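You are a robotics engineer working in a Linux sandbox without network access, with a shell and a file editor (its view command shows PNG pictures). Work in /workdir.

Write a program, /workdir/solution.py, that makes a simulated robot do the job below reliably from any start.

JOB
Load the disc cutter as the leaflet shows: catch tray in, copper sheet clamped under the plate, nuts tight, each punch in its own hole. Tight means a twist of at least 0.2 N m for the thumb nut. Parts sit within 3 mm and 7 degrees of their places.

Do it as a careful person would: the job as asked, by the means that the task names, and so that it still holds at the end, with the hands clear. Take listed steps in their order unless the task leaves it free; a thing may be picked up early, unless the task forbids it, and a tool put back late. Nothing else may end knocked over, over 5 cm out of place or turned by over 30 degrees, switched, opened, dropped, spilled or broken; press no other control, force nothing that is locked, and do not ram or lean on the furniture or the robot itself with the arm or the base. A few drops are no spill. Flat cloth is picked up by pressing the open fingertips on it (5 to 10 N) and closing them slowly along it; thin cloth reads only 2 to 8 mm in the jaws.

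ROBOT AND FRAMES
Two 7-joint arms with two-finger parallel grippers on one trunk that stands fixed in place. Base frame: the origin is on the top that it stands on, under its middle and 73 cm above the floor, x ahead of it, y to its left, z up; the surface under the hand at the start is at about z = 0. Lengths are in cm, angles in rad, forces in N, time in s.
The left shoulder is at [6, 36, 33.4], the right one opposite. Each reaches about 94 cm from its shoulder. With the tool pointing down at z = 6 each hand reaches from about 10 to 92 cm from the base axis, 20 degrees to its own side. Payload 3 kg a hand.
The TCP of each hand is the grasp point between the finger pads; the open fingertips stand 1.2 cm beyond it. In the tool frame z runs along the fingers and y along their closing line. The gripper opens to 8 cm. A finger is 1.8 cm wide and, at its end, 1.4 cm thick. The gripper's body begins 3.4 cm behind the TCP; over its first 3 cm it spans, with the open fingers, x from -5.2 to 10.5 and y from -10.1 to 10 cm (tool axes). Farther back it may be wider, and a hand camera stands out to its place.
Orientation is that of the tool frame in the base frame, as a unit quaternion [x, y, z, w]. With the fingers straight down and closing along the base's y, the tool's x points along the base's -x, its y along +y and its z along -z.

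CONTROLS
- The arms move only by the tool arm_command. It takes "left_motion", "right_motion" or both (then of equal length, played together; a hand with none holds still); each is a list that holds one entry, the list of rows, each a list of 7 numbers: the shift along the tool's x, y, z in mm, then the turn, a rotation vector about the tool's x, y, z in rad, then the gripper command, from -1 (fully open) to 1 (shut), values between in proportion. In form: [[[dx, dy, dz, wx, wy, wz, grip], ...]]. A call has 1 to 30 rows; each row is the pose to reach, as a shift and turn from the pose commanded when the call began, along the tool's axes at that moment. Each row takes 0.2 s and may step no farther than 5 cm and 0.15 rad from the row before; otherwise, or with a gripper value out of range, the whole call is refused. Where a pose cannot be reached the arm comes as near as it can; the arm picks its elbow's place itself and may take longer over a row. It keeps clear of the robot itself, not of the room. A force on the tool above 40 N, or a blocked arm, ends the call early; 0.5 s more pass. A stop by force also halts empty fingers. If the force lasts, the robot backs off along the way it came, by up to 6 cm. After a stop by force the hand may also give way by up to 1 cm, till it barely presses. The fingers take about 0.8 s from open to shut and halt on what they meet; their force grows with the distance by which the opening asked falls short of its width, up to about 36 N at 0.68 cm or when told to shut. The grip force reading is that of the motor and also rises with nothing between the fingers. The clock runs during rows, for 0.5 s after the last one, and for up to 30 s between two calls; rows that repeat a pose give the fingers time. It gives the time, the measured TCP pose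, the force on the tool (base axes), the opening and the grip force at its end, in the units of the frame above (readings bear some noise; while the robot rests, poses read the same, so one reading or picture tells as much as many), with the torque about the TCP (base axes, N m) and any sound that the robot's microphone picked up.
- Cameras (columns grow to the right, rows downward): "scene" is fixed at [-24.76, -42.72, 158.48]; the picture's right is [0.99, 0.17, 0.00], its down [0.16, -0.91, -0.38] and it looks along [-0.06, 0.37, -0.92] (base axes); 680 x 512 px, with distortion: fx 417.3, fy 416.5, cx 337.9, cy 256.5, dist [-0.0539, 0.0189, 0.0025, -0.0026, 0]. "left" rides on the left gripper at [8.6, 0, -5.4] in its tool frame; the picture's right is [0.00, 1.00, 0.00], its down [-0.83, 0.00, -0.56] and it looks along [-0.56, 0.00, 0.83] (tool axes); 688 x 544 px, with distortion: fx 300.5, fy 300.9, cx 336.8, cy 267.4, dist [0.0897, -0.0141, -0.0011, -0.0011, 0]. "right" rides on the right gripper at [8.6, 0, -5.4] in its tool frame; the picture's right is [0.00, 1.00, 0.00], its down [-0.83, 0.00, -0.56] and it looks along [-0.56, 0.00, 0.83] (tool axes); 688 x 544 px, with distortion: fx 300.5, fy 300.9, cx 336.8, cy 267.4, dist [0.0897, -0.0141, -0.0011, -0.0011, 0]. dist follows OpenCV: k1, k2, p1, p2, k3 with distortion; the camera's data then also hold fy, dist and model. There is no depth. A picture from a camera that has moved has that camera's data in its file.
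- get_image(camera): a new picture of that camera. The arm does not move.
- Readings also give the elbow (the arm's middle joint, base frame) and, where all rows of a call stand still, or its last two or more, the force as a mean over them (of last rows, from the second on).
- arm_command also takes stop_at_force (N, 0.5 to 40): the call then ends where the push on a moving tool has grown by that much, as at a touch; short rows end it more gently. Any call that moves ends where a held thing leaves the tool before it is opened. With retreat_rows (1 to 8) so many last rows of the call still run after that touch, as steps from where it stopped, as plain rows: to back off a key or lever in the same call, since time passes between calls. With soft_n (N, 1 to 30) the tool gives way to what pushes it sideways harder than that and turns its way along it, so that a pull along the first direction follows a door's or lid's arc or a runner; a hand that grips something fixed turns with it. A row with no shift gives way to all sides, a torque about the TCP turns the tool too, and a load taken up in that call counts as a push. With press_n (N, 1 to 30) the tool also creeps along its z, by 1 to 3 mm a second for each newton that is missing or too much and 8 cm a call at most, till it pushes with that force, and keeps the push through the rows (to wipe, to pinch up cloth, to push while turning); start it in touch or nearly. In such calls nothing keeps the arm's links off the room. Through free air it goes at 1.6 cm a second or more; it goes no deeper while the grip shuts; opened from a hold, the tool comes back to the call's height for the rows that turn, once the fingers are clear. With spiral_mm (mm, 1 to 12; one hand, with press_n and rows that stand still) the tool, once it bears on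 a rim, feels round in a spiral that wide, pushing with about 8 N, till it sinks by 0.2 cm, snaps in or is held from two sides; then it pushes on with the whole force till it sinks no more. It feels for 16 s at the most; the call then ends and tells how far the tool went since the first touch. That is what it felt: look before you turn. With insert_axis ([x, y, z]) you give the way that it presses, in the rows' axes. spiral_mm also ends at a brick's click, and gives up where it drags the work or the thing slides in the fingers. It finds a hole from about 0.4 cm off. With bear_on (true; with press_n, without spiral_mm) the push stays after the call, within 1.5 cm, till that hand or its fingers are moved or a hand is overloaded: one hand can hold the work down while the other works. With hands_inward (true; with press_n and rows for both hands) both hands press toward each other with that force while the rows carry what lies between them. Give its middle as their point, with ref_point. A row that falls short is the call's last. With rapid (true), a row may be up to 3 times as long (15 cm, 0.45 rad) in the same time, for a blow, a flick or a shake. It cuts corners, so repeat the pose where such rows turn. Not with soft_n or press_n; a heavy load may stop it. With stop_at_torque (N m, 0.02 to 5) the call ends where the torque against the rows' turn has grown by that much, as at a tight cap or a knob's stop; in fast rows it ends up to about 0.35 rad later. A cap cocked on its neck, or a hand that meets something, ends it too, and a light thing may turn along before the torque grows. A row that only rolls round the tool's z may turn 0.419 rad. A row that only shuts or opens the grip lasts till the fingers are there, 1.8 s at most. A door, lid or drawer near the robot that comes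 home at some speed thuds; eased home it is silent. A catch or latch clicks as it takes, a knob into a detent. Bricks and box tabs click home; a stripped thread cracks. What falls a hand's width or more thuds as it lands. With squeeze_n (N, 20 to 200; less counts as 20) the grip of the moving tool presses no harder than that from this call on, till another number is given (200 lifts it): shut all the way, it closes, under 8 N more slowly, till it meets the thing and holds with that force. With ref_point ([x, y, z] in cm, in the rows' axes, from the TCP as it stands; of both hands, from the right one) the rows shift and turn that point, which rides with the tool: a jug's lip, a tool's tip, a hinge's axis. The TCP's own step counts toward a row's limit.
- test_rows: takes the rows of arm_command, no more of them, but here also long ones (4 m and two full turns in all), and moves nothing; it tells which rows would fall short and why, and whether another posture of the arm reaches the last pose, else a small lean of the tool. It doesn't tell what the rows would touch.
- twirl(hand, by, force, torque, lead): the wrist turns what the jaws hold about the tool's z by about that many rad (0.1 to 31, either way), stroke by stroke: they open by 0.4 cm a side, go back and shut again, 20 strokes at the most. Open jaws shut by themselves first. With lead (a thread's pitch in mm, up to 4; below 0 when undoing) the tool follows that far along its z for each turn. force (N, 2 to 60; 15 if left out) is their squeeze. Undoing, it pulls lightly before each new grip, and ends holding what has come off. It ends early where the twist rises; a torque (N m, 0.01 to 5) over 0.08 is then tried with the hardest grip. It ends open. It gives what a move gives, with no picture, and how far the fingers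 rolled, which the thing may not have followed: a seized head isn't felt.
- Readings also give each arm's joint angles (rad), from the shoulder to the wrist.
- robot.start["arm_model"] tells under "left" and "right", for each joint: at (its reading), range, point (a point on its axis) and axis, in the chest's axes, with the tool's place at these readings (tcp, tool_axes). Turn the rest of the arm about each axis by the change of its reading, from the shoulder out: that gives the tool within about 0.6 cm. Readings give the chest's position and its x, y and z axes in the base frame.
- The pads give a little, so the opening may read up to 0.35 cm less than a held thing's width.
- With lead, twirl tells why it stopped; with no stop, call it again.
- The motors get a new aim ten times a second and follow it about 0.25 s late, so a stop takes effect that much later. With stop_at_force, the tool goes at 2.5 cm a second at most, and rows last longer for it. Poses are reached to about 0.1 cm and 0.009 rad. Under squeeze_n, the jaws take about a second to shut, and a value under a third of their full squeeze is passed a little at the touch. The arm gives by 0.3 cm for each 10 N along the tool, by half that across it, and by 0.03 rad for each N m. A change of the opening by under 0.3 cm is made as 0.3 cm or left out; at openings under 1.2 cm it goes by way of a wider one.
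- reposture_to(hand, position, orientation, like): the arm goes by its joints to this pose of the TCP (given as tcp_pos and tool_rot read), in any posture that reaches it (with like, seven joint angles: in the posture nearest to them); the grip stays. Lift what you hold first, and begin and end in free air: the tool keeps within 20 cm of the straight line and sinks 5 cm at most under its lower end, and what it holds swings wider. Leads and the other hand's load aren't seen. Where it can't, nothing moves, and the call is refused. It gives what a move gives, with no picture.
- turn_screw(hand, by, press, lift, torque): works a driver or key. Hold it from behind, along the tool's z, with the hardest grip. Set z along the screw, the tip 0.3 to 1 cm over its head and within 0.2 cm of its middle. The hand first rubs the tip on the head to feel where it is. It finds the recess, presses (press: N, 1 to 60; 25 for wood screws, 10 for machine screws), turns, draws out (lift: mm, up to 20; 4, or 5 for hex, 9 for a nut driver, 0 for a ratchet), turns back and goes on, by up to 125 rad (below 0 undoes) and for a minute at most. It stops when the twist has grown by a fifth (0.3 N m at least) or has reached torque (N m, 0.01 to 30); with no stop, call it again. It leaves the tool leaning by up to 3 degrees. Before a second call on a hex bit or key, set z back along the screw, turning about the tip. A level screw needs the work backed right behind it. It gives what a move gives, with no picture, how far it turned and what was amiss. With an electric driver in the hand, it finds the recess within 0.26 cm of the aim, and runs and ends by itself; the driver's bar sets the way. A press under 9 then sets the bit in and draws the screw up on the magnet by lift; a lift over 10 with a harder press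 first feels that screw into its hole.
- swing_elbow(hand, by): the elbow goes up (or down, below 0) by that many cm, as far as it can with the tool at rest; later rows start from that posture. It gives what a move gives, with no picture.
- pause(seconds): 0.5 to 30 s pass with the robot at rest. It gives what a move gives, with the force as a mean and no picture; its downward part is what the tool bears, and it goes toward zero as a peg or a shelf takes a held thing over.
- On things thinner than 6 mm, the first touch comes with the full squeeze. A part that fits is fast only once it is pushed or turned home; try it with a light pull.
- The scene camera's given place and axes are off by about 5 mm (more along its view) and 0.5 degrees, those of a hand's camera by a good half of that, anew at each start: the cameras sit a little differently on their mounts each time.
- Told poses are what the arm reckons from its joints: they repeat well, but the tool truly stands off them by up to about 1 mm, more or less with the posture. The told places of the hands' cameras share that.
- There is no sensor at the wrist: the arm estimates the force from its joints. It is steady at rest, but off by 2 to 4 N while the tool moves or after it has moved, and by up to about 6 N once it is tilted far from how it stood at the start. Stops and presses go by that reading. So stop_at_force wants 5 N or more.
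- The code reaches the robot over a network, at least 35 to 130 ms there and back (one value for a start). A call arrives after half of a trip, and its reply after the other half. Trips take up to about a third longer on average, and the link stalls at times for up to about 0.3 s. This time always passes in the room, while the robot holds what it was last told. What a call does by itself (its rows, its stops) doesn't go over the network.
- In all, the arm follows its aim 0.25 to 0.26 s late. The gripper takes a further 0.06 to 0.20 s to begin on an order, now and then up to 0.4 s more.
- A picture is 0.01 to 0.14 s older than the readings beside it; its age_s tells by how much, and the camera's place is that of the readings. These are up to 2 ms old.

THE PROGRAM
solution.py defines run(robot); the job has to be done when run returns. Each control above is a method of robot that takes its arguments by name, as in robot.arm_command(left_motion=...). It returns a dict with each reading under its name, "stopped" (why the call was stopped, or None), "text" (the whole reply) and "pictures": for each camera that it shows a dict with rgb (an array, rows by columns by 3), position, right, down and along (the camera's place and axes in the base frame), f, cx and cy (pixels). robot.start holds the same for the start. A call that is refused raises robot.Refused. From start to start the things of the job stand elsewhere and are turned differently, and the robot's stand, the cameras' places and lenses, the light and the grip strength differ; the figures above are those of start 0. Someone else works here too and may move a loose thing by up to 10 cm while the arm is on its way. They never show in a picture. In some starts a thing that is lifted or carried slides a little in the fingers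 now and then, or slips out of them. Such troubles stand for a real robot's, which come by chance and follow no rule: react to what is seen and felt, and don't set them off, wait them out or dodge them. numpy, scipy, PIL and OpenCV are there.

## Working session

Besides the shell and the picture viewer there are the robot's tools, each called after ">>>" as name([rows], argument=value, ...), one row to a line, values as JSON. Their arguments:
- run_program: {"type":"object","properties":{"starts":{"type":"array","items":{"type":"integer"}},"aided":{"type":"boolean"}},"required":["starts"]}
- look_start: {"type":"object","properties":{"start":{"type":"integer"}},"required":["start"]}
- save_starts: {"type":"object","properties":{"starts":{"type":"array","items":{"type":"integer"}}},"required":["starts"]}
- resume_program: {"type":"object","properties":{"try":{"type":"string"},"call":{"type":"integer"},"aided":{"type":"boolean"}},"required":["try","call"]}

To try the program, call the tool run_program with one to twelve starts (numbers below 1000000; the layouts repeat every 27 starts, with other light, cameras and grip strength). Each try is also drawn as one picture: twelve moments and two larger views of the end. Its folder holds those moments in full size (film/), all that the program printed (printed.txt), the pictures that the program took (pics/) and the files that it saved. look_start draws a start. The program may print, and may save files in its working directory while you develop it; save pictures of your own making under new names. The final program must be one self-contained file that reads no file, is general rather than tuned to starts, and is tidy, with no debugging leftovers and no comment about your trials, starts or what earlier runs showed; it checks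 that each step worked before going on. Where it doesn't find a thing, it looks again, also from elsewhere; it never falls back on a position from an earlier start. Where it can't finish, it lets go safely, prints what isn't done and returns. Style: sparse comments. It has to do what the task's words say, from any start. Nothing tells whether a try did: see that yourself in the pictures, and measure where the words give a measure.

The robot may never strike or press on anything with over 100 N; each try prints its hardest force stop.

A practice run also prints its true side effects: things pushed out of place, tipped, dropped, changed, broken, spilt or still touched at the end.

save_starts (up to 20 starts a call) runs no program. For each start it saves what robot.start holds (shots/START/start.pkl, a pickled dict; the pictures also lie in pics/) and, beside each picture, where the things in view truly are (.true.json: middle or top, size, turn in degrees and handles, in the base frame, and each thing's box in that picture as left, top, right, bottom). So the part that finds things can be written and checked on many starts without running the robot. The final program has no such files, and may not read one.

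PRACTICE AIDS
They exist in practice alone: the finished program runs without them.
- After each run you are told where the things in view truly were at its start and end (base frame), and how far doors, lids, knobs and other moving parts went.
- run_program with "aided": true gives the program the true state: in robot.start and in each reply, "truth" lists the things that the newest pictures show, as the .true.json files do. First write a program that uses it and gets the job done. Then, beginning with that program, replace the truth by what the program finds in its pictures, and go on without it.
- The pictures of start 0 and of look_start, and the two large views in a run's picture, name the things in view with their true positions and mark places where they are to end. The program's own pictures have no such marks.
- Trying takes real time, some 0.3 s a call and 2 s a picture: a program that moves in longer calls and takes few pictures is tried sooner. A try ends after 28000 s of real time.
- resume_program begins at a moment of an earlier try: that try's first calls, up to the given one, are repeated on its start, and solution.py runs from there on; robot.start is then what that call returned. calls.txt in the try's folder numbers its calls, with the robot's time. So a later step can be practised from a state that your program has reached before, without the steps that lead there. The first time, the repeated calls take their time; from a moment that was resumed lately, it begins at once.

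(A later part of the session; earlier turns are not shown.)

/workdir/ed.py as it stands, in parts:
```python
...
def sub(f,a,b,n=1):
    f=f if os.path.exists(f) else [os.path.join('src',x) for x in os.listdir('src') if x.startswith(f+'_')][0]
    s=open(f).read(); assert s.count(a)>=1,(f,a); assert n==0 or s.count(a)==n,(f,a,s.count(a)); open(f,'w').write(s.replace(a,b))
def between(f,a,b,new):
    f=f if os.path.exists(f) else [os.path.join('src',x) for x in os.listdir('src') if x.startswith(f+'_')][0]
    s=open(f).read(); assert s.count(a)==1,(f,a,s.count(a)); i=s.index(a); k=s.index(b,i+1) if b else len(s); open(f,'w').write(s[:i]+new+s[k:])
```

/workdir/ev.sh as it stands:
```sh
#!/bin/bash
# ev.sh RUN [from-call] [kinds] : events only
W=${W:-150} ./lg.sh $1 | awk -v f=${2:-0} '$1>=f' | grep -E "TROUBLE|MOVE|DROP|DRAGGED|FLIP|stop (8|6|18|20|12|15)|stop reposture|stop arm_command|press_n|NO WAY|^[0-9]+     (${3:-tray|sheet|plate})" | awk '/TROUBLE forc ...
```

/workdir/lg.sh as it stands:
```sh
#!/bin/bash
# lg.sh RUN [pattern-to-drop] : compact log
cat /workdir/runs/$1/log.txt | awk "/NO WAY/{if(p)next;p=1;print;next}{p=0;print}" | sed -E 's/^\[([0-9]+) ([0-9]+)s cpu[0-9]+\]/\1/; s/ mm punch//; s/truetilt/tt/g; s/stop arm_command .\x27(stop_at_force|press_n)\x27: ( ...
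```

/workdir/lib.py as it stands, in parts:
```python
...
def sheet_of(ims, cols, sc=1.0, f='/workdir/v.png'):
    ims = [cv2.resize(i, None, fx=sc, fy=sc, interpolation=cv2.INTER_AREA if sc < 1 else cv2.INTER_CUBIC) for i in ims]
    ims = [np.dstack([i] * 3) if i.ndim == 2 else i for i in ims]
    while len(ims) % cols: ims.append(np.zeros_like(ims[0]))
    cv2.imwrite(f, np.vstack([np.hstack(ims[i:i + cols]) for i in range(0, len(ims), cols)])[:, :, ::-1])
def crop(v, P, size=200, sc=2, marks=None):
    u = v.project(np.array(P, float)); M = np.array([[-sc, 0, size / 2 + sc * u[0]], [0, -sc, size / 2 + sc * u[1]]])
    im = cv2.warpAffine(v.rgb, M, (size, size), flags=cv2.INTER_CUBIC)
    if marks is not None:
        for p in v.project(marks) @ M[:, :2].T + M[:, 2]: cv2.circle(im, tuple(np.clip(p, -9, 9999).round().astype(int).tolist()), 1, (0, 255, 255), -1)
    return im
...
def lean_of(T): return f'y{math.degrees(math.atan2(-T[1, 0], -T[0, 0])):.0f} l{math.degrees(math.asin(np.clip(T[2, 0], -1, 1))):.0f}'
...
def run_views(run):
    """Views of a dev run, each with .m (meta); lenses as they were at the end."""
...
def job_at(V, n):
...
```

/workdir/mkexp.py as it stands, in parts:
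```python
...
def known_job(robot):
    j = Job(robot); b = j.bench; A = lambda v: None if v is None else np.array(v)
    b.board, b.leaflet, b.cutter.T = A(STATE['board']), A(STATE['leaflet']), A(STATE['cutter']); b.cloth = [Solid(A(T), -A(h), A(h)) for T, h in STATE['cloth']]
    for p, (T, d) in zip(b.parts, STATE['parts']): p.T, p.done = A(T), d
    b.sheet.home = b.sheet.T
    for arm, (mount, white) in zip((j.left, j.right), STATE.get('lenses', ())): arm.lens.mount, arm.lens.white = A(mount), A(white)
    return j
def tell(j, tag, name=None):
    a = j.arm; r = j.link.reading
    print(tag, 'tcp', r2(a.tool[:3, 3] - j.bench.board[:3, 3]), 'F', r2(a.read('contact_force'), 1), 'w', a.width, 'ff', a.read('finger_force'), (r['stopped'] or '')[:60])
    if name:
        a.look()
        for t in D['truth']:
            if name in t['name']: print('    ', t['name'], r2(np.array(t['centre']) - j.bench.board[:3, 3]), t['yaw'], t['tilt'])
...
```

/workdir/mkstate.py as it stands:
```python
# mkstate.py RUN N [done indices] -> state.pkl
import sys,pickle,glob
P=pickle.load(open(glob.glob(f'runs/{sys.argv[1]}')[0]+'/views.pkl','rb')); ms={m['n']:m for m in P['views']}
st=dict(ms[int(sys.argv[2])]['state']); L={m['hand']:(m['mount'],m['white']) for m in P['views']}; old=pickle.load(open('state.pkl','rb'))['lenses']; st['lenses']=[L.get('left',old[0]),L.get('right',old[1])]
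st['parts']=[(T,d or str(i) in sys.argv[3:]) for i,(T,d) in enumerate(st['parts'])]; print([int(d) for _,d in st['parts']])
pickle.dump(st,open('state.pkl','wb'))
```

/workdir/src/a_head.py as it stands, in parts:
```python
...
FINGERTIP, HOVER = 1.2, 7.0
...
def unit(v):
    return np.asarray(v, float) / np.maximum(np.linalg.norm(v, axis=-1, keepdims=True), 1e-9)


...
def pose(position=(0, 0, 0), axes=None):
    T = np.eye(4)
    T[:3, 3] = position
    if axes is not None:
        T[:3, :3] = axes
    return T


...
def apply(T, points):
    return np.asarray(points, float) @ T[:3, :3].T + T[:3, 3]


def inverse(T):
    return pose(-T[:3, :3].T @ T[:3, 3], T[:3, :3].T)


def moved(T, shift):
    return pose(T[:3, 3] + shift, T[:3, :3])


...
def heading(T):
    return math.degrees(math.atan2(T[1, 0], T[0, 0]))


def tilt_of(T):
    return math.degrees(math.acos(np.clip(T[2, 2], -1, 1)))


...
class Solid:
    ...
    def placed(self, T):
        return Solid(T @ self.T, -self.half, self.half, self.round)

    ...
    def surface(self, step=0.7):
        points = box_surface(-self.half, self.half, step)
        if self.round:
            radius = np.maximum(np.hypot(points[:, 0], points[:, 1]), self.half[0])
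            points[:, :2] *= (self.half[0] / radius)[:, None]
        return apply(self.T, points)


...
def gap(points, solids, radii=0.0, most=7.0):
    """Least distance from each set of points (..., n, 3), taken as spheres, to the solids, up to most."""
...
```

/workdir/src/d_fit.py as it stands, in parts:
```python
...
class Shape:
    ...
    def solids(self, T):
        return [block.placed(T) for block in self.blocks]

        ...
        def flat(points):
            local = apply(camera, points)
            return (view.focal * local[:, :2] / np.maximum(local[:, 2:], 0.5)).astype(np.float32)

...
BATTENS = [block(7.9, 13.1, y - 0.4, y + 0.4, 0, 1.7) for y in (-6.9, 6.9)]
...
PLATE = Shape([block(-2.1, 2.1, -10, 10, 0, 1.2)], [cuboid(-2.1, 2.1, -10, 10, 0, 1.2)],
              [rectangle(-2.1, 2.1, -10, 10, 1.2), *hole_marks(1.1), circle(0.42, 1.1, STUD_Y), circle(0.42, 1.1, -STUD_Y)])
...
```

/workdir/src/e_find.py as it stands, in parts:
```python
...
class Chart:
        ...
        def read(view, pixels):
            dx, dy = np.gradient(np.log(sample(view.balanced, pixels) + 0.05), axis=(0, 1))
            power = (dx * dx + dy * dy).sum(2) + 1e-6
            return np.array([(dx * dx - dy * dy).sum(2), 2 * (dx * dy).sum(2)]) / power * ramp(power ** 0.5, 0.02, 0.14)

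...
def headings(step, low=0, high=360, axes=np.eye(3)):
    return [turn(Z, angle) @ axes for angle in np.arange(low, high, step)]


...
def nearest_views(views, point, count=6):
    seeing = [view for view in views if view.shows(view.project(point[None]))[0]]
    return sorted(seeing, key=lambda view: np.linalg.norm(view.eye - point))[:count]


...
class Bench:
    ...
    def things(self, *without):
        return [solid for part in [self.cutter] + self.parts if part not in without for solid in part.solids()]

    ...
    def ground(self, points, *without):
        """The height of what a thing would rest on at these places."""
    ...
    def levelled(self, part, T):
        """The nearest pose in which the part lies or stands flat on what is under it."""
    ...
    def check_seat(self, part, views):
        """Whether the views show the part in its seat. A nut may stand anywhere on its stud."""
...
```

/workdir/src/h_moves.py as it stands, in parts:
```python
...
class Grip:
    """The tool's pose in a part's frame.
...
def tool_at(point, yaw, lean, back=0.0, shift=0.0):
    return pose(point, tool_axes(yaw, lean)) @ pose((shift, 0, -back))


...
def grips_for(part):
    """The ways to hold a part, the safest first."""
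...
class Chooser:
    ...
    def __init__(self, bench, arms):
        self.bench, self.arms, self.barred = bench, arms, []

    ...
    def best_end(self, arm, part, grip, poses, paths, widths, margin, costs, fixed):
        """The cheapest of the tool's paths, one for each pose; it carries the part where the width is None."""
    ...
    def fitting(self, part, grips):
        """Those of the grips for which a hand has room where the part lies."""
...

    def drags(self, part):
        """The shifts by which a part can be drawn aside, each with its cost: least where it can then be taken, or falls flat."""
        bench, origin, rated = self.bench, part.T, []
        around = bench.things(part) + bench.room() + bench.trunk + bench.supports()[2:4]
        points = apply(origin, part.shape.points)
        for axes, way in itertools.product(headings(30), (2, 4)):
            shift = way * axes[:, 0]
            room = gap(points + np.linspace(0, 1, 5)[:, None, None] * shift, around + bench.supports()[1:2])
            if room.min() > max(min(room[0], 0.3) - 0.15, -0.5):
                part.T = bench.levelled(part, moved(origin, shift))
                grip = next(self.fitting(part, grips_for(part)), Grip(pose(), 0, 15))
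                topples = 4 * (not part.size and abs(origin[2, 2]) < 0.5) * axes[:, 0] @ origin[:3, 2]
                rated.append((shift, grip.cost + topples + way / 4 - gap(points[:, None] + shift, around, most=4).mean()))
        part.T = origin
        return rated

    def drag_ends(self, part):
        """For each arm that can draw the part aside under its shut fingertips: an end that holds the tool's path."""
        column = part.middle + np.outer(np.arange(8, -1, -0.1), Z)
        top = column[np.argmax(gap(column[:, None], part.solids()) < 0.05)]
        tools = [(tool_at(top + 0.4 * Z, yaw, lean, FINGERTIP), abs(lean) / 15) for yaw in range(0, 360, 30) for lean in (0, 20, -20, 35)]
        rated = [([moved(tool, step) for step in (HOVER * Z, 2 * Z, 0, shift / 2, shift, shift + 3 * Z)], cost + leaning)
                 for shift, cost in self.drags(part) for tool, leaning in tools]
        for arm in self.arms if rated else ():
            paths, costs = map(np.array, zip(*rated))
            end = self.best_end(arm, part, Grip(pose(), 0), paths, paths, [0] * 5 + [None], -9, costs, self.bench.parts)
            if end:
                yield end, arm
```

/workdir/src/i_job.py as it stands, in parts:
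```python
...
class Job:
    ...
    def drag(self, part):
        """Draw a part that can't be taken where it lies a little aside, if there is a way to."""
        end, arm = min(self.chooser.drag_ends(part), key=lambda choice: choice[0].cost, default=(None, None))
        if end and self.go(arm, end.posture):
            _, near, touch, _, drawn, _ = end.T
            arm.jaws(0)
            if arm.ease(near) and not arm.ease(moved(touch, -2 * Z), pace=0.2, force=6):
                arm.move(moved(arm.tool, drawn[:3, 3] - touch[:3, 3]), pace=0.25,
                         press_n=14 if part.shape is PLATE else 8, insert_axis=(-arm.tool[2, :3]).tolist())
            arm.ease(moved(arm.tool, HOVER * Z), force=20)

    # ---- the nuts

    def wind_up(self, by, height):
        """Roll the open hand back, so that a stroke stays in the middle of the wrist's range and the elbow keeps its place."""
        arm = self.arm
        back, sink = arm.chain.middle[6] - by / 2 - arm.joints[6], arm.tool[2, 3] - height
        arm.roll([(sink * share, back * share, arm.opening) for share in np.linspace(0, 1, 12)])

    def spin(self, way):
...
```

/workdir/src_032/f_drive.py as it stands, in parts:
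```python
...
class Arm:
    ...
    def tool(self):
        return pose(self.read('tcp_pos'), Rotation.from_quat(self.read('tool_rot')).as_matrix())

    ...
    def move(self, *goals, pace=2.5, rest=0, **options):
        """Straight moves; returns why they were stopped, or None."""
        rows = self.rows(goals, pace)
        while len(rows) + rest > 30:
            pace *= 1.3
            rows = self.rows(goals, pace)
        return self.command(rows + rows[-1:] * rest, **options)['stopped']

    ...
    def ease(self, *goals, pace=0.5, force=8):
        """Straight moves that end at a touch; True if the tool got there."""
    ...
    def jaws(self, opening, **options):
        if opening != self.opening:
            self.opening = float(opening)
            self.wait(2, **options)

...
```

```bash
cd /workdir; ./ev.sh 034_start132 500 sheet | head -30; echo; ./ev.sh 034_start131 700 sheet | head -20; echo; ./ev.sh 034_start129 0 plate | tail -22; cat ed.py
```

```text
545     sheet at[-9.3,7.9,1.1] tilt 1 s0.90 ERR[0.02,0.06,0.04] tt 180
549   stop 6 | touch | tcp [-9.27,7.87,2.3] F [0.3,-1.3,2.3] w 0.0
550   stop 6 | touch | tcp [-9.25,7.9,2.3] F [0.0,-1.3,1.9] w 0.0
552 DRAGGED sheet at[-9.3,7.9,1.1] tilt 1 s0.90 ERR[0.02,0.06,0.04] tt 180
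552 TROUBLE the sheet cannot be taken
617   stop 6 | touch | tcp [-9.23,8.05,2.3] F [1.2,-1.6,1.7] w 0.0
618   stop 6 | touch | tcp [-9.22,8.07,2.3] F [1.5,-2.0,1.0] w 0.0
620 DRAGGED sheet at[-9.3,8.0,1.1] tilt 1 s0.90 ERR[0.04,0.01,0.04] tt 180
620 TROUBLE the sheet cannot be taken

736     sheet at[-4.4,9.4,3.5] tilt 40 s0.77 ERR[-0.05,-0.0,0.03] tt 40
741   stop 6 | touch | tcp [-4.36,9.35,5.5] F [-0.5,-0.1,1.9] w 0.0
742   stop 6 | touch | tcp [-4.39,9.39,5.48] F [-0.4,-0.2,1.4] w 0.0
744 DRAGGED sheet at[-4.4,9.4,3.5] tilt 40 s0.77 ERR[-0.05,-0.0,0.03] tt 40
744 TROUBLE the sheet cannot be taken
816   stop 6 | touch | tcp [-4.31,9.43,5.54] F [-0.7,1.1,0.6] w 0.0
817   stop 6 | touch | tcp [-4.31,9.42,5.54] F [-0.7,1.0,0.5] w 0.0
819 DRAGGED sheet at[-4.3,9.4,3.5] tilt 40 s0.79 ERR[0.0,0.04,0.05] tt 40
819 TROUBLE the sheet cannot be taken

572   stop 6 | touch | tcp [-3.96,10.1,4.71] F [-0.4,0.5,1.4] w 0.0
574 DRAGGED sheet at[-4.0,10.1,3.7] tilt 44 s0.78 ERR[-0.02,-0.05,0.14] tt 44
574 TROUBLE the sheet cannot be taken
640 MOVE sheet right final pick yaw 74 lean 10  grip [0.0,4.0,0.51]
659 DROP sheet 0.95 [-0.3,4.6,12.9]
721 MOVE sheet left final pick yaw -91 lean -0  grip [0.0,0.0,0.32]
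737 DROP sheet 0.95 [-0.1,0.1,12.4]
810 MOVE sheet right final pick yaw 91 lean -0  grip [0.0,0.0,0.32]
844 MOVE plate right final pick yaw 90 lean -0  grip [0.0,0.0,1.45]
859 DROP plate 0.41 [6.0,0.4,11.8]
938     plate at[6.2,0.3,2.0] tilt 11 s0.85 ERR[0.01,0.01,0.05] tt 12
938 TROUBLE the plate cannot be taken
1007   stop 6 | touch | tcp [6.24,0.32,4.06] F [-0.6,0.2,0.3] w 0.0
1008   stop 6 | touch | tcp [6.25,0.33,4.05] F [-0.6,0.2,0.3] w 0.0
1009   press_n 14 | the force on the tool passed its limit at 42 N | tcp [6.53,0.37,4.14] F [-0.2,0.4,-0.8] w 0.0
1010 DRAGGED plate at[6.2,0.3,2.0] tilt 12 s0.84 ERR[0.03,0.01,0.02] tt 12
1010 TROUBLE the plate cannot be taken
1084   stop 6 | touch | tcp [6.19,0.3,4.01] F [-0.6,0.5,0.6] w 0.0
1085   stop 6 | touch | tcp [6.19,0.3,4.01] F [-0.9,0.4,0.4] w 0.0
1086   press_n 14 | the force on the tool passed its limit at 40 N | tcp [6.59,0.46,4.13] F [-0.6,-0.1,-1.3] w 0.04
1087 DRAGGED plate at[6.2,0.3,2.0] tilt 12 s0.83 ERR[-0.02,0.01,0.02] tt 12
1087 TROUBLE the plate cannot be taken
import os; os.chdir('/workdir')
def sub(f,a,b,n=1):
    f=f if os.path.exists(f) else [os.path.join('src',x) for x in os.listdir('src') if x.startswith(f+'_')][0]
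    s=open(f).read(); assert s.count(a)>=1,(f,a); assert n==0 or s.count(a)==n,(f,a,s.count(a)); open(f,'w').write(s.replace(a,b))
def between(f,a,b,new):
    f=f if os.path.exists(f) else [os.path.join('src',x) for x in os.listdir('src') if x.startswith(f+'_')][0]
    s=open(f).read(); assert s.count(a)==1,(f,a,s.count(a)); i=s.index(a); k=s.index(b,i+1) if b else len(s); open(f,'w').write(s[:i]+new+s[k:])
```

```bash
cd /workdir; grep -n "^54[5-9]\|^55[0-2]" runs/034_start132/calls.txt | cut -c1-330; cat > t.py <<'EOF'
exec(open('lib.py').read())
for run, n0, name in (('034_start132', 545, 'sheet'), ('034_start131', 740, 'sheet'), ('034_start129', 1004, 'plate')):
    V = run_views(run); ns = [n for n in V.meta if n > n0]; n = ns[0]
    j = job_at(V, n); b = j.bench; part = getattr(b, name)
    print(run, n, 'board', b.board[:3, 3].round(1), 'cutter', (inverse(b.board) @ b.cutter.T)[:3, 3].round(1), 'part', apply(inverse(b.board), part.middle).round(1), heading(part.T), tilt_of(part.T))
    for e, a in j.chooser.drag_ends(part): print(a.name, e.cost.round(1), (e.T[4, :3, 3] - e.T[2, :3, 3]).round(1), lean_of(e.T[2]))
    print(sorted((round(float(c), 1), s[:2].round(1).tolist()) for s, c in j.chooser.drags(part)))
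EOF
python3 t.py
```

```text
545:545 1007.2 s get_image
546:546 1017.2 s reposture_to
547:547 1020.4 s arm_command
548:548 1023.4 s arm_command
549:549 1027.0 s arm_command
550:550 1028.1 s arm_command
551:551 1030.5 s arm_command
552:552 1034.2 s arm_command
034_start132 558 board [33.6  9.2 -0.1] cutter [ 0.  -0.   0.1] part [-9.3  7.9  1.1] -15.04347915872991 1.1102866791588468
right -2.5 [0. 2. 0.] y150 l0
[(-2.6, [0.0, 2.0]), (-2.1, [0.0, 4.0]), (-2.1, [1.0, 1.7]), (-2.0, [2.0, 3.5]), (-1.5, [1.7, 1.0]), (-1.3, [2.0, 0.0]), (12.2, [-1.0, -1.7]), (12.2, [-0.0, -2.0]), (12.4, [1.0, -1.7]), (12.7, [-0.0, -4.0])]
034_start131 751 board [33.6  9.1 -0. ] cutter [ 0. -0.  0.] part [-4.3  9.4  3.5] -10.361731518141731 40.28075212557237
right -1.9 [-3.5  2.   0. ] y180 l0
left 0.6 [-1.7  1.   0. ] y-30 l-20
[(-2.5, [-2.0, 3.5]), (-2.4, [-3.5, 2.0]), (-2.3, [-1.7, 1.0]), (-2.0, [-4.0, 0.0]), (-2.0, [-1.0, 1.7]), (-1.8, [-2.0, 0.0]), (-1.8, [0.0, 4.0]), (-1.6, [0.0, 2.0]), (-1.5, [-1.7, -1.0]), (-1.3, [-3.5, -2.0]), (13.5, [-2.0, -3.5])]
034_start129 1016 board [33.6  9.1 -0.1] cutter [-0.  -0.   0.1] part [6.2 0.3 2. ] -0.06117940980000169 11.546017110892132
right -2.7 [4. 0. 0.] y180 l0
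left -2.7 [4. 0. 0.] y-0 l0
[(-2.9, [4.0, 0.0]), (-2.7, [3.5, -2.0]), (-2.6, [3.5, 2.0]), (-2.4, [2.0, 0.0]), (-2.2, [1.7, -1.0]), (-2.2, [1.7, 1.0]), (-1.6, [2.0, -3.5]), (12.6, [1.0, -1.7]), (12.7, [1.0, 1.7]), (13.3, [-0.0, -2.0]), (13.4, [0.0, 2.0])]
```

```bash
cd /workdir; cat > t.py <<'EOF'
exec(open('lib.py').read())
V = run_views('034_start129'); j = job_at(V, 1016); b = j.bench; p = b.plate
print((inverse(b.board) @ p.T).round(2)); print((inverse(b.board) @ b.cutter.T).round(2))
vs = [V[n] for n in V.meta if 940 < n < 1005]
vs = nearest_views(vs, p.middle, 9)
print([v.n for v in vs])
pts = np.concatenate([s.placed(b.board).surface(0.4) for s in BATTENS[:2]]); pts = pts[pts[:, 2] > 1.5]
sheet_of([crop(v, apply(b.board, (7, 6.9 * np.sign((v.eye - b.board[:3, 3])[1]), 1.5)), 400, 3, pts) for v in vs], 3)
EOF
python3 t.py
```

```text
[[ 0.98  0.   -0.2   6.36]
 [-0.    1.   -0.    0.31]
 [ 0.2   0.    0.98  1.38]
 [ 0.    0.    0.    1.  ]]
[[ 1.    0.    0.   -0.01]
 [-0.    1.   -0.   -0.  ]
 [-0.    0.    1.    0.07]
 [ 0.    0.    0.    1.  ]]
[967, 989, 963, 959, 986, 983, 955, 980, 996]
```

View /workdir/v.png

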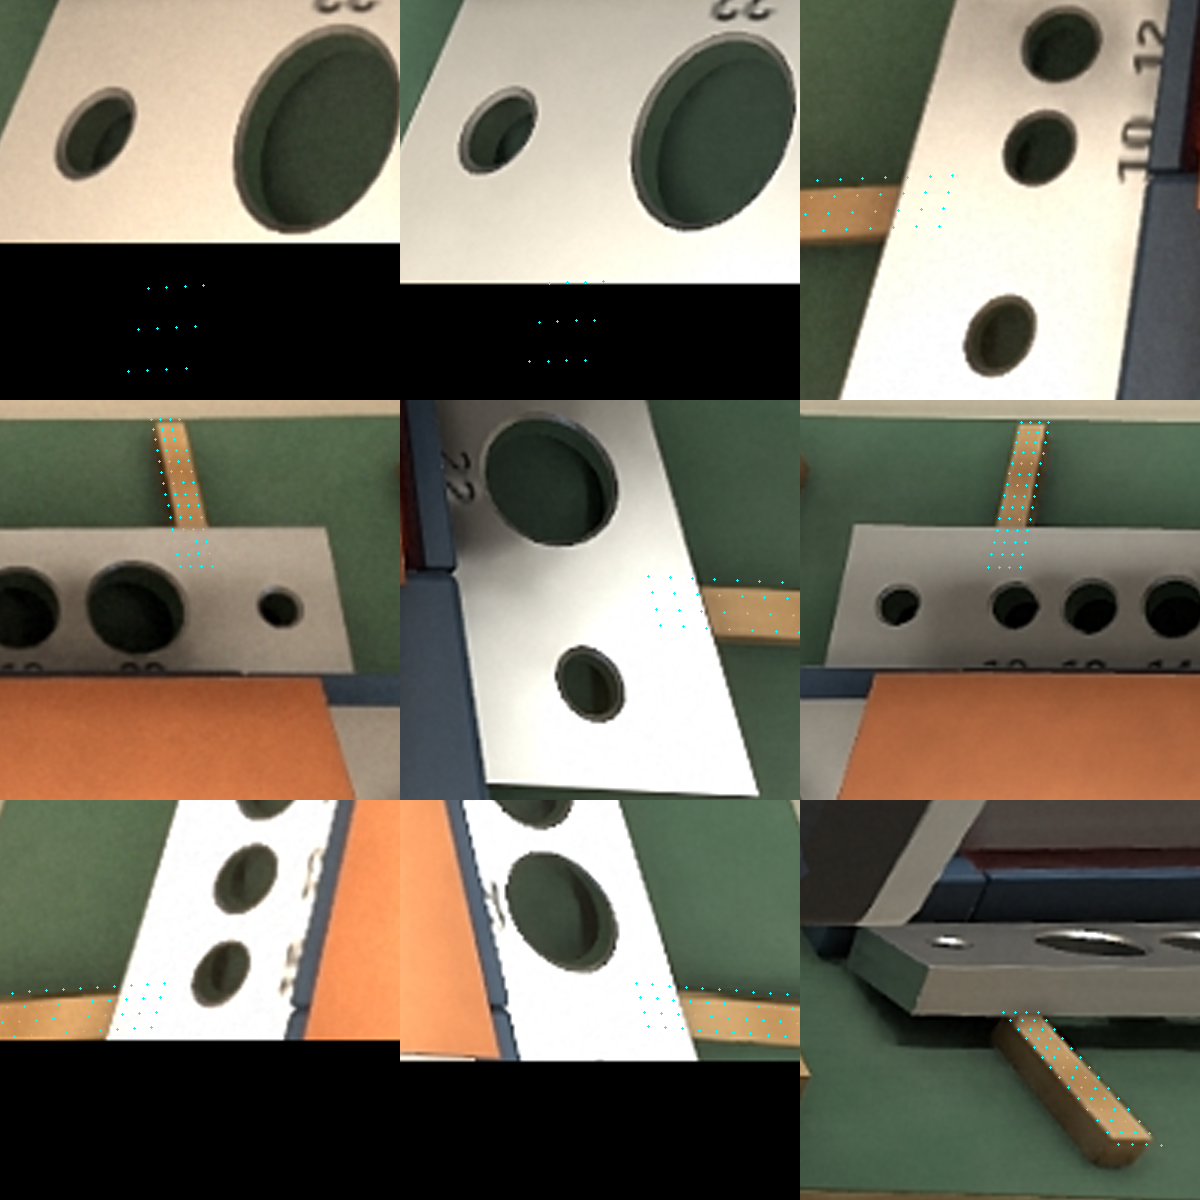

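```bash
cd /workdir; python3 mkstate.py 034_start129 1016; cat > x8.py <<'EOF'
def _run(robot):
    j = known_job(robot); b = j.bench; arm = j.arm = j.right; arm.opening = 0.0
    tell(j, 'start', 'plate')
    t0 = arm.tool
    for press, way in ((8, 1.0), (11, 1.0), (14, 1.0)):
        arm.ease(moved(arm.tool, -2 * Z), pace=0.2, force=6)
        tell(j, 'touch')
        r = arm.move(arm.tool, arm.tool, arm.tool, arm.tool, arm.tool, moved(arm.tool, way * X), pace=0.2, press_n=press, insert_axis=(-arm.tool[2, :3]).tolist())
        print(j.link.reading['text'][:300].replace('\n', ' / '))
        tell(j, f'drag {press}', 'plate')
        arm.ease(moved(arm.tool, 1.5 * Z), force=20)
        tell(j, 'up', 'plate')
EOF
python3 mkexp.py state.pkl x8.py
```

```text
[1, 1, 0, 0, 0, 0, 0, 0, 0, 0, 0]
```

>>> resume_program(try="034_start129", call=1006, aided=true)

```text
start 129: the program ran to its end; ended at 1838 s after 25 calls; force stops 0; side effects: none; picture: runs/035_start129/film.png
truly, at the start (base frame, cm): catch tray middle [30.9, -16.5, 1.8], turned 2.0 degrees; copper sheet middle [29.0, 29.1, 2.2], turned -90.0 degrees; guide plate middle [44.1, 9.1, 2.3], turned -90.0 degrees; ten millimetre punch middle [43.6, 29.1, 3.5], turned -90.0 degrees; fourteen millimetre punch middle [24.4, 2.6, 3.5], turned 167.0 degrees; nineteen millimetre punch middle [50.7, -13.3, 0.9], turned 93.0 degrees; twenty-two millimetre punch middle [19.9, -2.5, 1.1], turned 91.0 degrees; thumb nut middle [15.0, 16.7, 0.8], turned 177.0 degrees; thumb nut middle [45.0, 42.6, 0.8], turned 61.0 degrees; blue cloth middle [45.1, -36.9, 1.6], its own corners [[49.8, -46.9, 0.5], [44.6, -37.2, 0.1], [36.0, -25.8, 0.1], [51.8, -38.8, 0.1]], 26% lying open; leaflet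 middle [62.3, 13.3, 13.3], turned -90.0 degrees; disc cutter base middle [33.6, 9.1, 4.5], turned -90.0 degrees; green work board middle [35.6, 9.1, 1.2], turned -90.0 degrees
truly, at the end (base frame, cm): catch tray middle [32.3, 9.1, 2.2], turned -90.0 degrees; copper sheet middle [33.6, 9.2, 5.2], turned -90.0 degrees; guide plate middle [40.8, 9.5, 2.1], turned -88.0 degrees; ten millimetre punch middle [43.6, 29.1, 3.5], turned -90.0 degrees; fourteen millimetre punch middle [16.6, -15.0, 2.6], turned 92.0 degrees; twenty-two millimetre punch middle [19.9, -2.5, 1.1], turned 91.0 degrees; thumb nut middle [15.0, 16.7, 0.8], turned 177.0 degrees; thumb nut middle [45.0, 42.6, 0.8], turned 61.0 degrees; green work board middle [35.6, 9.1, 1.2], turned -90.0 degrees; disc cutter base middle [33.6, 9.1, 4.5], turned -90.0 degrees; leaflet middle [62.3, 13.3, 13.3], turned -90.0 degrees
start tcp [6.26, 0.28, 6.12] F [-0.3, 1.1, 0.6] w 0.0 ff 30.6 
     guide plate [6.21, 0.29, 1.95] -90.0 12
touch tcp [6.24, 0.32, 4.16] F [-0.6, -0.2, 0.0] w 0.0 ff 30.4 
time_s: 1816.7 / left_tcp_pos: [44.65, 38.39, 59.22] / left_tool_rot: [0.263, 0.951, -0.037, -0.159] / left_contact_force: [2.3, -1.2, -1.1] / left_ft_torque: [0.05, 0.21, -0.11] / left_width: 7.98 / left_finger_force: 0.1 / left_joint angles: [0.407, -0.244, -0.367, 1.599, -0.093, 2.1, -0.51] / left_elbow: [6.99, 
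drag 8 tcp [7.01, 0.43, 4.22] F [-11.0, -3.4, 11.9] w 0.0 ff 30.5 
     guide plate [6.31, 0.29, 1.95] -90.0 12
up tcp [7.24, 0.32, 5.27] F [-0.5, -0.6, -1.5] w 0.0 ff 30.5 
     guide plate [6.31, 0.29, 1.95] -90.0 12
touch tcp [7.21, 0.3, 4.24] F [-0.2, 0.3, 0.0] w 0.0 ff 30.5 stopped in row 3 (right hand): the force on the tool changed
time_s: 1825.7 / left_tcp_pos: [44.65, 38.39, 59.22] / left_tool_rot: [0.264, 0.951, -0.037, -0.159] / left_contact_force: [2.3, -1.3, -1.2] / left_ft_torque: [0.05, 0.21, -0.11] / left_width: 7.98 / left_finger_force: 0.1 / left_joint angles: [0.407, -0.244, -0.367, 1.599, -0.093, 2.1, -0.51] / left_elbow: [6.99, 
drag 11 tcp [8.11, 0.41, 4.17] F [-5.9, -1.3, 9.0] w 0.0 ff 30.4 
     guide plate [6.81, 0.29, 2.35] -87.0 0
up tcp [8.28, 0.32, 5.23] F [-0.6, -0.2, -0.9] w 0.0 ff 31.0 
     guide plate [6.71, 0.29, 2.05] -87.0 12
touch tcp [8.24, 0.34, 4.35] F [-0.2, -0.7, 1.3] w 0.0 ff 30.6 stopped in row 2 (right hand): the force on the tool changed
time_s: 1834.4 / left_tcp_pos: [44.65, 38.39, 59.22] / left_tool_rot: [0.263, 0.951, -0.037, -0.159] / left_contact_force: [2.4, -1.4, -1.2] / left_ft_torque: [0.06, 0.21, -0.11] / left_width: 7.98 / left_finger_force: 0.0 / left_joint angles: [0.407, -0.244, -0.367, 1.599, -0.093, 2.1, -0.51] / left_elbow: [6.99, 
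drag 14 tcp [9.2, 0.42, 4.14] F [-7.4, -1.4, 11.5] w 0.0 ff 30.8 
     guide plate [7.31, 0.39, 2.35] -88.0 0
up tcp [9.21, 0.3, 5.16] F [-0.6, 0.3, -1.4] w 0.0 ff 30.2 
     guide plate [7.21, 0.39, 2.15] -88.0 15
25 calls 7 pictures 1837.7 s, cpu 1
```

```bash
cd /workdir; cat > x8.py <<'EOF'
def _run(robot):
    j = known_job(robot); b = j.bench; arm = j.arm = j.right; arm.opening = 0.0
    for press, way in ((14, 4.0),):
        arm.ease(moved(arm.tool, -4 * Z), pace=0.2, force=6)
        tell(j, 'touch')
        r = arm.move(*[arm.tool] * 5, moved(arm.tool, way * X), pace=0.2, press_n=press, insert_axis=(-arm.tool[2, :3]).tolist())
        tell(j, f'drag {press}', 'plate')
        arm.ease(moved(arm.tool, 3 * Z), force=20)
        tell(j, 'up', 'plate')
EOF
python3 mkexp.py state.pkl x8.py
```

```text
(no output)
```

>>> resume_program(try="034_start129", call=1006, aided=true)

```text
start 129: the program ran to its end; ended at 1821 s after 8 calls; force stops 1, the hardest at 55 N; side effects: none; picture: runs/036_start129/film.png
truly, at the start (base frame, cm): catch tray middle [30.9, -16.5, 1.8], turned 2.0 degrees; copper sheet middle [29.0, 29.1, 2.2], turned -90.0 degrees; guide plate middle [44.1, 9.1, 2.3], turned -90.0 degrees; ten millimetre punch middle [43.6, 29.1, 3.5], turned -90.0 degrees; fourteen millimetre punch middle [24.4, 2.6, 3.5], turned 167.0 degrees; nineteen millimetre punch middle [50.7, -13.3, 0.9], turned 93.0 degrees; twenty-two millimetre punch middle [19.9, -2.5, 1.1], turned 91.0 degrees; thumb nut middle [15.0, 16.7, 0.8], turned 177.0 degrees; thumb nut middle [45.0, 42.6, 0.8], turned 61.0 degrees; blue cloth middle [45.1, -36.9, 1.6], its own corners [[49.8, -46.9, 0.5], [44.6, -37.2, 0.1], [36.0, -25.8,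 0.1], [51.8, -38.8, 0.1]], 26% lying open; leaflet middle [62.3, 13.3, 13.3], turned -90.0 degrees; disc cutter base middle [33.6, 9.1, 4.5], turned -90.0 degrees; green work board middle [35.6, 9.1, 1.2], turned -90.0 degrees
truly, at the end (base frame, cm): catch tray middle [32.3, 9.1, 2.2], turned -90.0 degrees; copper sheet middle [33.6, 9.2, 5.2], turned -90.0 degrees; guide plate middle [39.9, 9.5, 1.9], turned -90.0 degrees; ten millimetre punch middle [43.6, 29.1, 3.5], turned -90.0 degrees; fourteen millimetre punch middle [16.6, -15.0, 2.6], turned 92.0 degrees; sixteen millimetre punch middle [14.9, 12.3, 2.6], turned -41.0 degrees; nineteen millimetre punch middle [50.7, -13.3, 0.9], turned 93.0 degrees; twenty-two millimetre punch middle [19.9, -2.5, 1.1], turned 91.0 degrees; thumb nut middle [15.0, 16.7, 0.8], turned 177.0 degrees; thumb nut middle [45.0, 42.6, 0.8], turned 61.0 degrees; green work board middle [35.6, 9.1, 1.2], turned -90.0 degrees; disc cutter base middle [33.6, 9.1, 4.5], turned -90.0 degrees; leaflet middle [62.3, 13.3, 13.3], turned -90.0 degrees
touch tcp [6.24, 0.31, 4.03] F [-0.9, -0.1, -0.2] w 0.0 ff 30.3 stopped in row 3 (right hand): the force on the tool changed
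drag 14 tcp [7.16, 0.41, 4.22] F [-2.0, 1.2, 0.8] w 0.3 ff 0.0 stopped in row 13 (right hand): the force on the tool passed
     guide plate [6.31, 0.39, 1.95] -90.0 12
up tcp [7.09, 0.42, 7.14] F [-0.6, -0.1, 0.2] w 0.0 ff 0.0 
     guide plate [6.31, 0.39, 1.95] -90.0 12
8 calls 2 pictures 1821.2 s, cpu 0
```

```bash
cd /workdir; cat > x8.py <<'EOF'
def _run(robot):
    j = known_job(robot); b = j.bench; arm = j.arm = j.right; arm.opening = 0.0
    arm.ease(moved(arm.tool, 1.6 * X))
    for press, way in ((11, 4.0),):
        arm.ease(moved(arm.tool, -4 * Z), pace=0.2, force=6)
        tell(j, 'touch')
        try:
            r = arm.move(*[arm.tool] * 4, moved(arm.tool, way * X), pace=0.2, press_n=press, stop_at_force=25, insert_axis=(-arm.tool[2, :3]).tolist())
        except robot.Refused as e:
            print(e)
            r = arm.move(*[arm.tool] * 4, moved(arm.tool, way * X), pace=0.2, press_n=press, insert_axis=(-arm.tool[2, :3]).tolist())
        tell(j, f'drag {press}', 'plate')
        arm.ease(moved(arm.tool, 3 * Z), force=20)
        tell(j, 'up', 'plate')
EOF
python3 mkexp.py state.pkl x8.py
```

```text
(no output)
```

>>> resume_program(try="034_start129", call=1006, aided=true)

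```text
start 129: the program ran to its end; ended at 1823 s after 9 calls; force stops 0; side effects: none; picture: runs/037_start129/film.png
truly, at the start (base frame, cm): catch tray middle [30.9, -16.5, 1.8], turned 2.0 degrees; copper sheet middle [29.0, 29.1, 2.2], turned -90.0 degrees; guide plate middle [44.1, 9.1, 2.3], turned -90.0 degrees; ten millimetre punch middle [43.6, 29.1, 3.5], turned -90.0 degrees; fourteen millimetre punch middle [24.4, 2.6, 3.5], turned 167.0 degrees; nineteen millimetre punch middle [50.7, -13.3, 0.9], turned 93.0 degrees; twenty-two millimetre punch middle [19.9, -2.5, 1.1], turned 91.0 degrees; thumb nut middle [15.0, 16.7, 0.8], turned 177.0 degrees; thumb nut middle [45.0, 42.6, 0.8], turned 61.0 degrees; blue cloth middle [45.1, -36.9, 1.6], its own corners [[49.8, -46.9, 0.5], [44.6, -37.2, 0.1], [36.0, -25.8, 0.1], [51.8, -38.8, 0.1]], 26% lying open; leaflet middle [62.3, 13.3, 13.3], turned -90.0 degrees; disc cutter base middle [33.6, 9.1, 4.5], turned -90.0 degrees; green work board middle [35.6, 9.1, 1.2], turned -90.0 degrees
truly, at the end (base frame, cm): catch tray middle [32.3, 9.1, 2.2], turned -90.0 degrees; copper sheet middle [33.6, 9.2, 5.2], turned -90.0 degrees; guide plate middle [39.9, 9.4, 1.9], turned -90.0 degrees; ten millimetre punch middle [43.6, 29.1, 3.5], turned -90.0 degrees; fourteen millimetre punch middle [16.6, -15.0, 2.6], turned 92.0 degrees; sixteen millimetre punch middle [14.9, 12.3, 2.6], turned -41.0 degrees; nineteen millimetre punch middle [50.7, -13.3, 0.9], turned 93.0 degrees; twenty-two millimetre punch middle [19.9, -2.5, 1.1], turned 91.0 degrees; thumb nut middle [15.0, 16.7, 0.8], turned 177.0 degrees; thumb nut middle [45.0, 42.6, 0.8], turned 61.0 degrees; green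 work board middle [35.6, 9.1, 1.2], turned -90.0 degrees; disc cutter base middle [33.6, 9.1, 4.5], turned -90.0 degrees; leaflet middle [62.3, 13.3, 13.3], turned -90.0 degrees
touch tcp [7.9, 0.3, 4.24] F [-0.1, -0.4, 0.1] w 0.0 ff 30.5 stopped in row 3 (right hand): the force on the tool changed
drag 11 tcp [9.02, 0.44, 4.26] F [-1.5, -2.7, 4.9] w 0.0 ff 30.6 stopped in row 13 (right hand): the force on the tool change
     guide plate [6.31, 0.29, 1.95] -90.0 12
up tcp [8.94, 0.49, 7.19] F [-0.6, 1.5, -2.1] w 0.0 ff 30.9 
     guide plate [6.31, 0.29, 1.95] -90.0 13
9 calls 2 pictures 1823.0 s, cpu 0
```

```bash
cd /workdir; cat > t2.py <<'EOF'
from ed import *
between('h', '    def drags(self, part):', None, '''    def drags(self, part):
        """The shifts by which a part can be drawn aside, each with its cost: least where it can then be taken, or falls flat."""
        bench, origin, rated = self.bench, part.T, []
        around = bench.things(part) + bench.room() + bench.trunk
        points = apply(origin, 0.96 * (part.shape.points - part.shape.middle) + part.shape.middle)
        for axes, way in itertools.product(headings(30), (2, 4)):
            shift = way * axes[:, 0]
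            path = points + np.linspace(0, 1, 7)[:, None, None] * shift
            room, climb = gap(path, around), (bench.ground(path, bench.cutter, *bench.parts) - path[..., 2]).max(1).clip(0)
            if room.min() > max(min(room[0], 0.3) - 0.15, -0.5) and np.diff(climb).max() < 0.45:
                part.T = bench.levelled(part, moved(origin, shift))
                grip = next(self.fitting(part, grips_for(part)), Grip(pose(), 0, 15))
                topples = 4 * (not part.size and abs(origin[2, 2]) < 0.5) * axes[:, 0] @ origin[:3, 2]
                tried = sum(np.linalg.norm(start - origin[:3, 3]) < 0.6 and unit(shift) @ way > 0.9 for start, way in self.drawn)
                rated.append((shift, grip.cost + topples + 3 * tried + way / 4 - gap(path[-1, :, None], around, most=4).mean()))
        part.T = origin
        return rated

    def drag_ends(self, part):
        """For each arm that can draw the part aside under its shut fingertips: an end that holds the tool's path."""
        rated = []
        for shift, cost in self.drags(part):
            # Pressed near its leading edge, the plate tips up onto a batten instead of jamming against it.
            column = part.middle + 1.2 * abs(part.T[2, 2]) * (part.shape is PLATE) * unit(shift) + np.outer(np.arange(8, -1, -0.1), Z)
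            top = column[np.argmax(gap(column[:, None], part.solids()) < 0.05)]
            for yaw, lean in itertools.product(range(0, 360, 30), (0, 20, -20, 35)):
                tool = tool_at(top + 0.4 * Z, yaw, lean, FINGERTIP)
                rated.append(([moved(tool, step) for step in (HOVER * Z, 2 * Z, 0, shift / 2, shift, shift + 3 * Z)], cost + abs(lean) / 15))
        for arm in self.arms if rated else ():
            paths, costs = map(np.array, zip(*rated))
            end = self.best_end(arm, part, Grip(pose(), 0), paths, paths, [0] * 5 + [None], -9, costs, self.bench.parts)
            if end:
                yield end, arm
''')
sub('h', "self.bench, self.arms, self.barred = bench, arms, []", "self.bench, self.arms, self.barred, self.drawn = bench, arms, [], []")
between('i', '            _, near, touch, _, drawn, _ = end.T', '    # ---- the nuts', '''            _, near, touch, _, drawn, _ = end.T
            shift = drawn[:3, 3] - touch[:3, 3]
            self.chooser.drawn.append((part.T[:3, 3], unit(shift)))
            arm.jaws(0)
            touched = arm.ease(near) and not arm.ease(moved(touch, -2 * Z), pace=0.2, force=6)
            for _ in range(3 * touched):
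                rest = shift - (arm.tool - touch)[:3, 3] * [1, 1, 0]
                if not arm.move(*[arm.tool] * 4, moved(arm.tool, rest), pace=0.2, stop_at_force=30,
                                press_n=12 if part.shape is PLATE else 8, insert_axis=(-arm.tool[2, :3]).tolist()):
                    break
            arm.ease(moved(arm.tool, HOVER * Z), force=20)

''')
EOF
PYTHONPATH=. python3 t2.py; cat > t.py <<'EOF'
exec(open('lib.py').read())
for run, n0, name in (('034_start132', 545, 'sheet'), ('034_start131', 740, 'sheet'), ('034_start129', 1004, 'plate'), ('034_start129', 572, 'sheet')):
    V = run_views(run); ns = [n for n in V.meta if n > n0]; n = ns[0]
    j = job_at(V, n); b = j.bench; part = getattr(b, name)
    print(run, n, 'part', apply(inverse(b.board), part.middle).round(1), round(heading(part.T)), round(tilt_of(part.T)))
    for e, a in j.chooser.drag_ends(part): print(a.name, e.cost.round(1), (e.T[4, :3, 3] - e.T[2, :3, 3]).round(1), lean_of(e.T[2]))
    print(sorted((round(float(c), 1), s[:2].round(1).tolist()) for s, c in j.chooser.drags(part)))
EOF
python3 t.py
```

```text
034_start132 558 part [-9.3  7.9  1.1] -15 1
right 12.2 [-1.  -1.7  0. ] y150 l0
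[(12.2, [-1.0, -1.7]), (12.2, [-0.0, -2.0]), (12.4, [1.0, -1.7]), (12.7, [-0.0, -4.0])]
034_start131 751 part [-4.3  9.4  3.5] -10 40
right -1.9 [-3.5  2.   0. ] y180 l0
left 0.7 [-1.7  1.   0. ] y-30 l-20
[(-2.4, [-3.5, 2.0]), (-2.4, [-2.0, 3.5]), (-2.3, [-1.7, 1.0]), (-2.0, [-4.0, 0.0]), (-2.0, [-1.0, 1.7]), (-1.8, [-2.0, 0.0]), (-1.8, [0.0, 4.0]), (-1.6, [0.0, 2.0]), (-1.5, [-1.7, -1.0]), (-1.3, [-3.5, -2.0]), (-0.5, [-1.0, -1.7]), (13.5, [-2.0, -3.5])]
034_start129 1016 part [6.2 0.3 2. ] 0 12
right -2.9 [4. 0. 0.] y120 l0
left -2.9 [4. 0. 0.] y-90 l0
[(-2.9, [3.5, -2.0]), (-2.9, [3.5, 2.0]), (-2.9, [4.0, 0.0]), (-2.5, [2.0, 0.0]), (-2.3, [1.7, -1.0]), (-2.3, [1.7, 1.0]), (-1.9, [2.0, -3.5]), (12.5, [1.0, -1.7]), (12.5, [1.0, 1.7]), (13.3, [-0.0, -2.0]), (13.3, [0.0, 2.0])]
034_start129 581 part [-4.  10.1  3.7] -34 44
right -2.2 [-4.  0.  0.] y180 l0
left 0.5 [-4.  0.  0.] y-30 l-20
[(-2.5, [-4.0, 0.0]), (-2.4, [-2.0, 3.5]), (-2.4, [0.0, 4.0]), (-2.1, [-3.5, -2.0]), (-2.1, [-3.5, 2.0]), (-2.1, [-1.7, 1.0]), (-2.1, [0.0, 2.0]), (-2.0, [-1.0, 1.7]), (-1.6, [-2.0, 0.0]), (-1.3, [-1.7, -1.0]), (-1.2, [-1.0, -1.7]), (-1.1, [-2.0, -3.5])]
```

```bash
cd /workdir; cat > t.py <<'EOF'
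exec(open('lib.py').read())
import os
for run in sorted(os.listdir('runs')):
    if run[:3] not in ('030', '032', '034'): continue
    try: V = run_views(run)
    except Exception as e: print(run, e); continue
    ns = list(V.meta); groups = []; cur = []
    for n in ns:
        if V.meta[n]['tag'] == 'view_from': cur.append(n)
        else:
            if len(cur) >= 10: groups.append(cur)
            cur = []
    out = []
    for g in groups:
        for k in range(0, len(g) - 9, 14):
            gg = g[k:k + 14]
            nxt = [n for n in ns if n > gg[-1]]
            if not nxt: continue
            st = V.meta[nxt[0]]['state']
            if st['cutter'] is None: continue
            j = job_at(V, nxt[0]); b = j.bench
            near = nearest_views([V[n] for n in gg], b.cutter.middle)
            s = ''
            for p in b.parts:
                if p.done:
                    ok = b.check_seat(p, near); s += f' {p.name.split()[-1][:2] if not p.size else p.name[:2]}{p.score:.2f}{"" if ok else "FAIL"}'
            if s: out.append(f'{gg[0]}:{s}')
    print(run, ' | '.join(out))
EOF
time python3 t.py
```

```text
030_start109 331: tr0.66 sh0.63 pl0.71 nu0.63 nu0.78 | 535: tr0.63 sh0.65 pl0.67 nu0.64 nu0.70 120.58 140.58 | 617: tr0.61 sh0.78 pl0.75 nu0.66 nu0.73 120.62 160.59 | 702: tr0.54 sh0.79 pl0.72 nu0.66 nu0.70 120.54 160.51 190.59 | 751: tr0.58 sh0.69 pl0.69 nu0.63 nu0.65 120.60 140.53 160.49 190.57 | 845: tr0.57 sh0.73 pl0.69 nu0.63 nu0.69 120.53 140.45 160.49 190.59
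030_start110 236: tr0.56 sh0.62 pl0.69 nu0.63 | 496: tr0.53 sh0.66 pl0.71 nu0.64 nu0.72 140.55
030_start111 
030_start112 298: tr0.63 sh0.77 pl0.80 nu0.66 | 585: tr0.64 sh0.83 pl0.76 nu0.66 nu0.76 100.49 120.50 140.52
030_start114 157: tr0.56 | 279: tr0.58 sh0.74 | 400: tr0.59 sh0.72 pl0.72
030_start116 
032_start109 257: tr0.60 sh0.82 | 684: tr0.60 sh0.75 pl0.77 nu0.68 nu0.70 100.55 120.52 140.51 160.51 190.59
032_start110 
032_start116 
032_start117 
032_start120 
032_start5 
034_start121 411: tr0.54 sh0.56 pl0.68
034_start126 391: tr0.58 | 471: tr0.56 | 551: tr0.62 | 611: tr0.61 | 692: tr0.57 | 742: tr0.67 | 796: tr0.64 | 848: tr0.59 | 939: tr0.52 sh0.16FAIL | 1003: tr0.56 sh0.15FAIL | 1088: tr0.55 sh0.14FAIL
034_start128 381: tr0.59 | 430: tr0.62 | 474: tr0.64 | 528: tr0.63 | 583: tr0.44FAIL | 655: tr0.56 | 698: tr0.68 | 741: tr0.54 | 833: tr0.56 sh0.73 | 876: tr0.52 sh0.87 | 920: tr0.52 sh0.84 | 972: tr0.68 sh0.80
034_start129 429: tr0.63 | 472: tr0.61 | 518: tr0.65 | 589: tr0.65 | 668: tr0.64 | 746: tr0.60
034_start131 404: tr0.54 | 460: tr0.57 | 512: tr0.72
034_start132 
real	1m32.436s
user	0m57.682s
sys	0m3.754s
```

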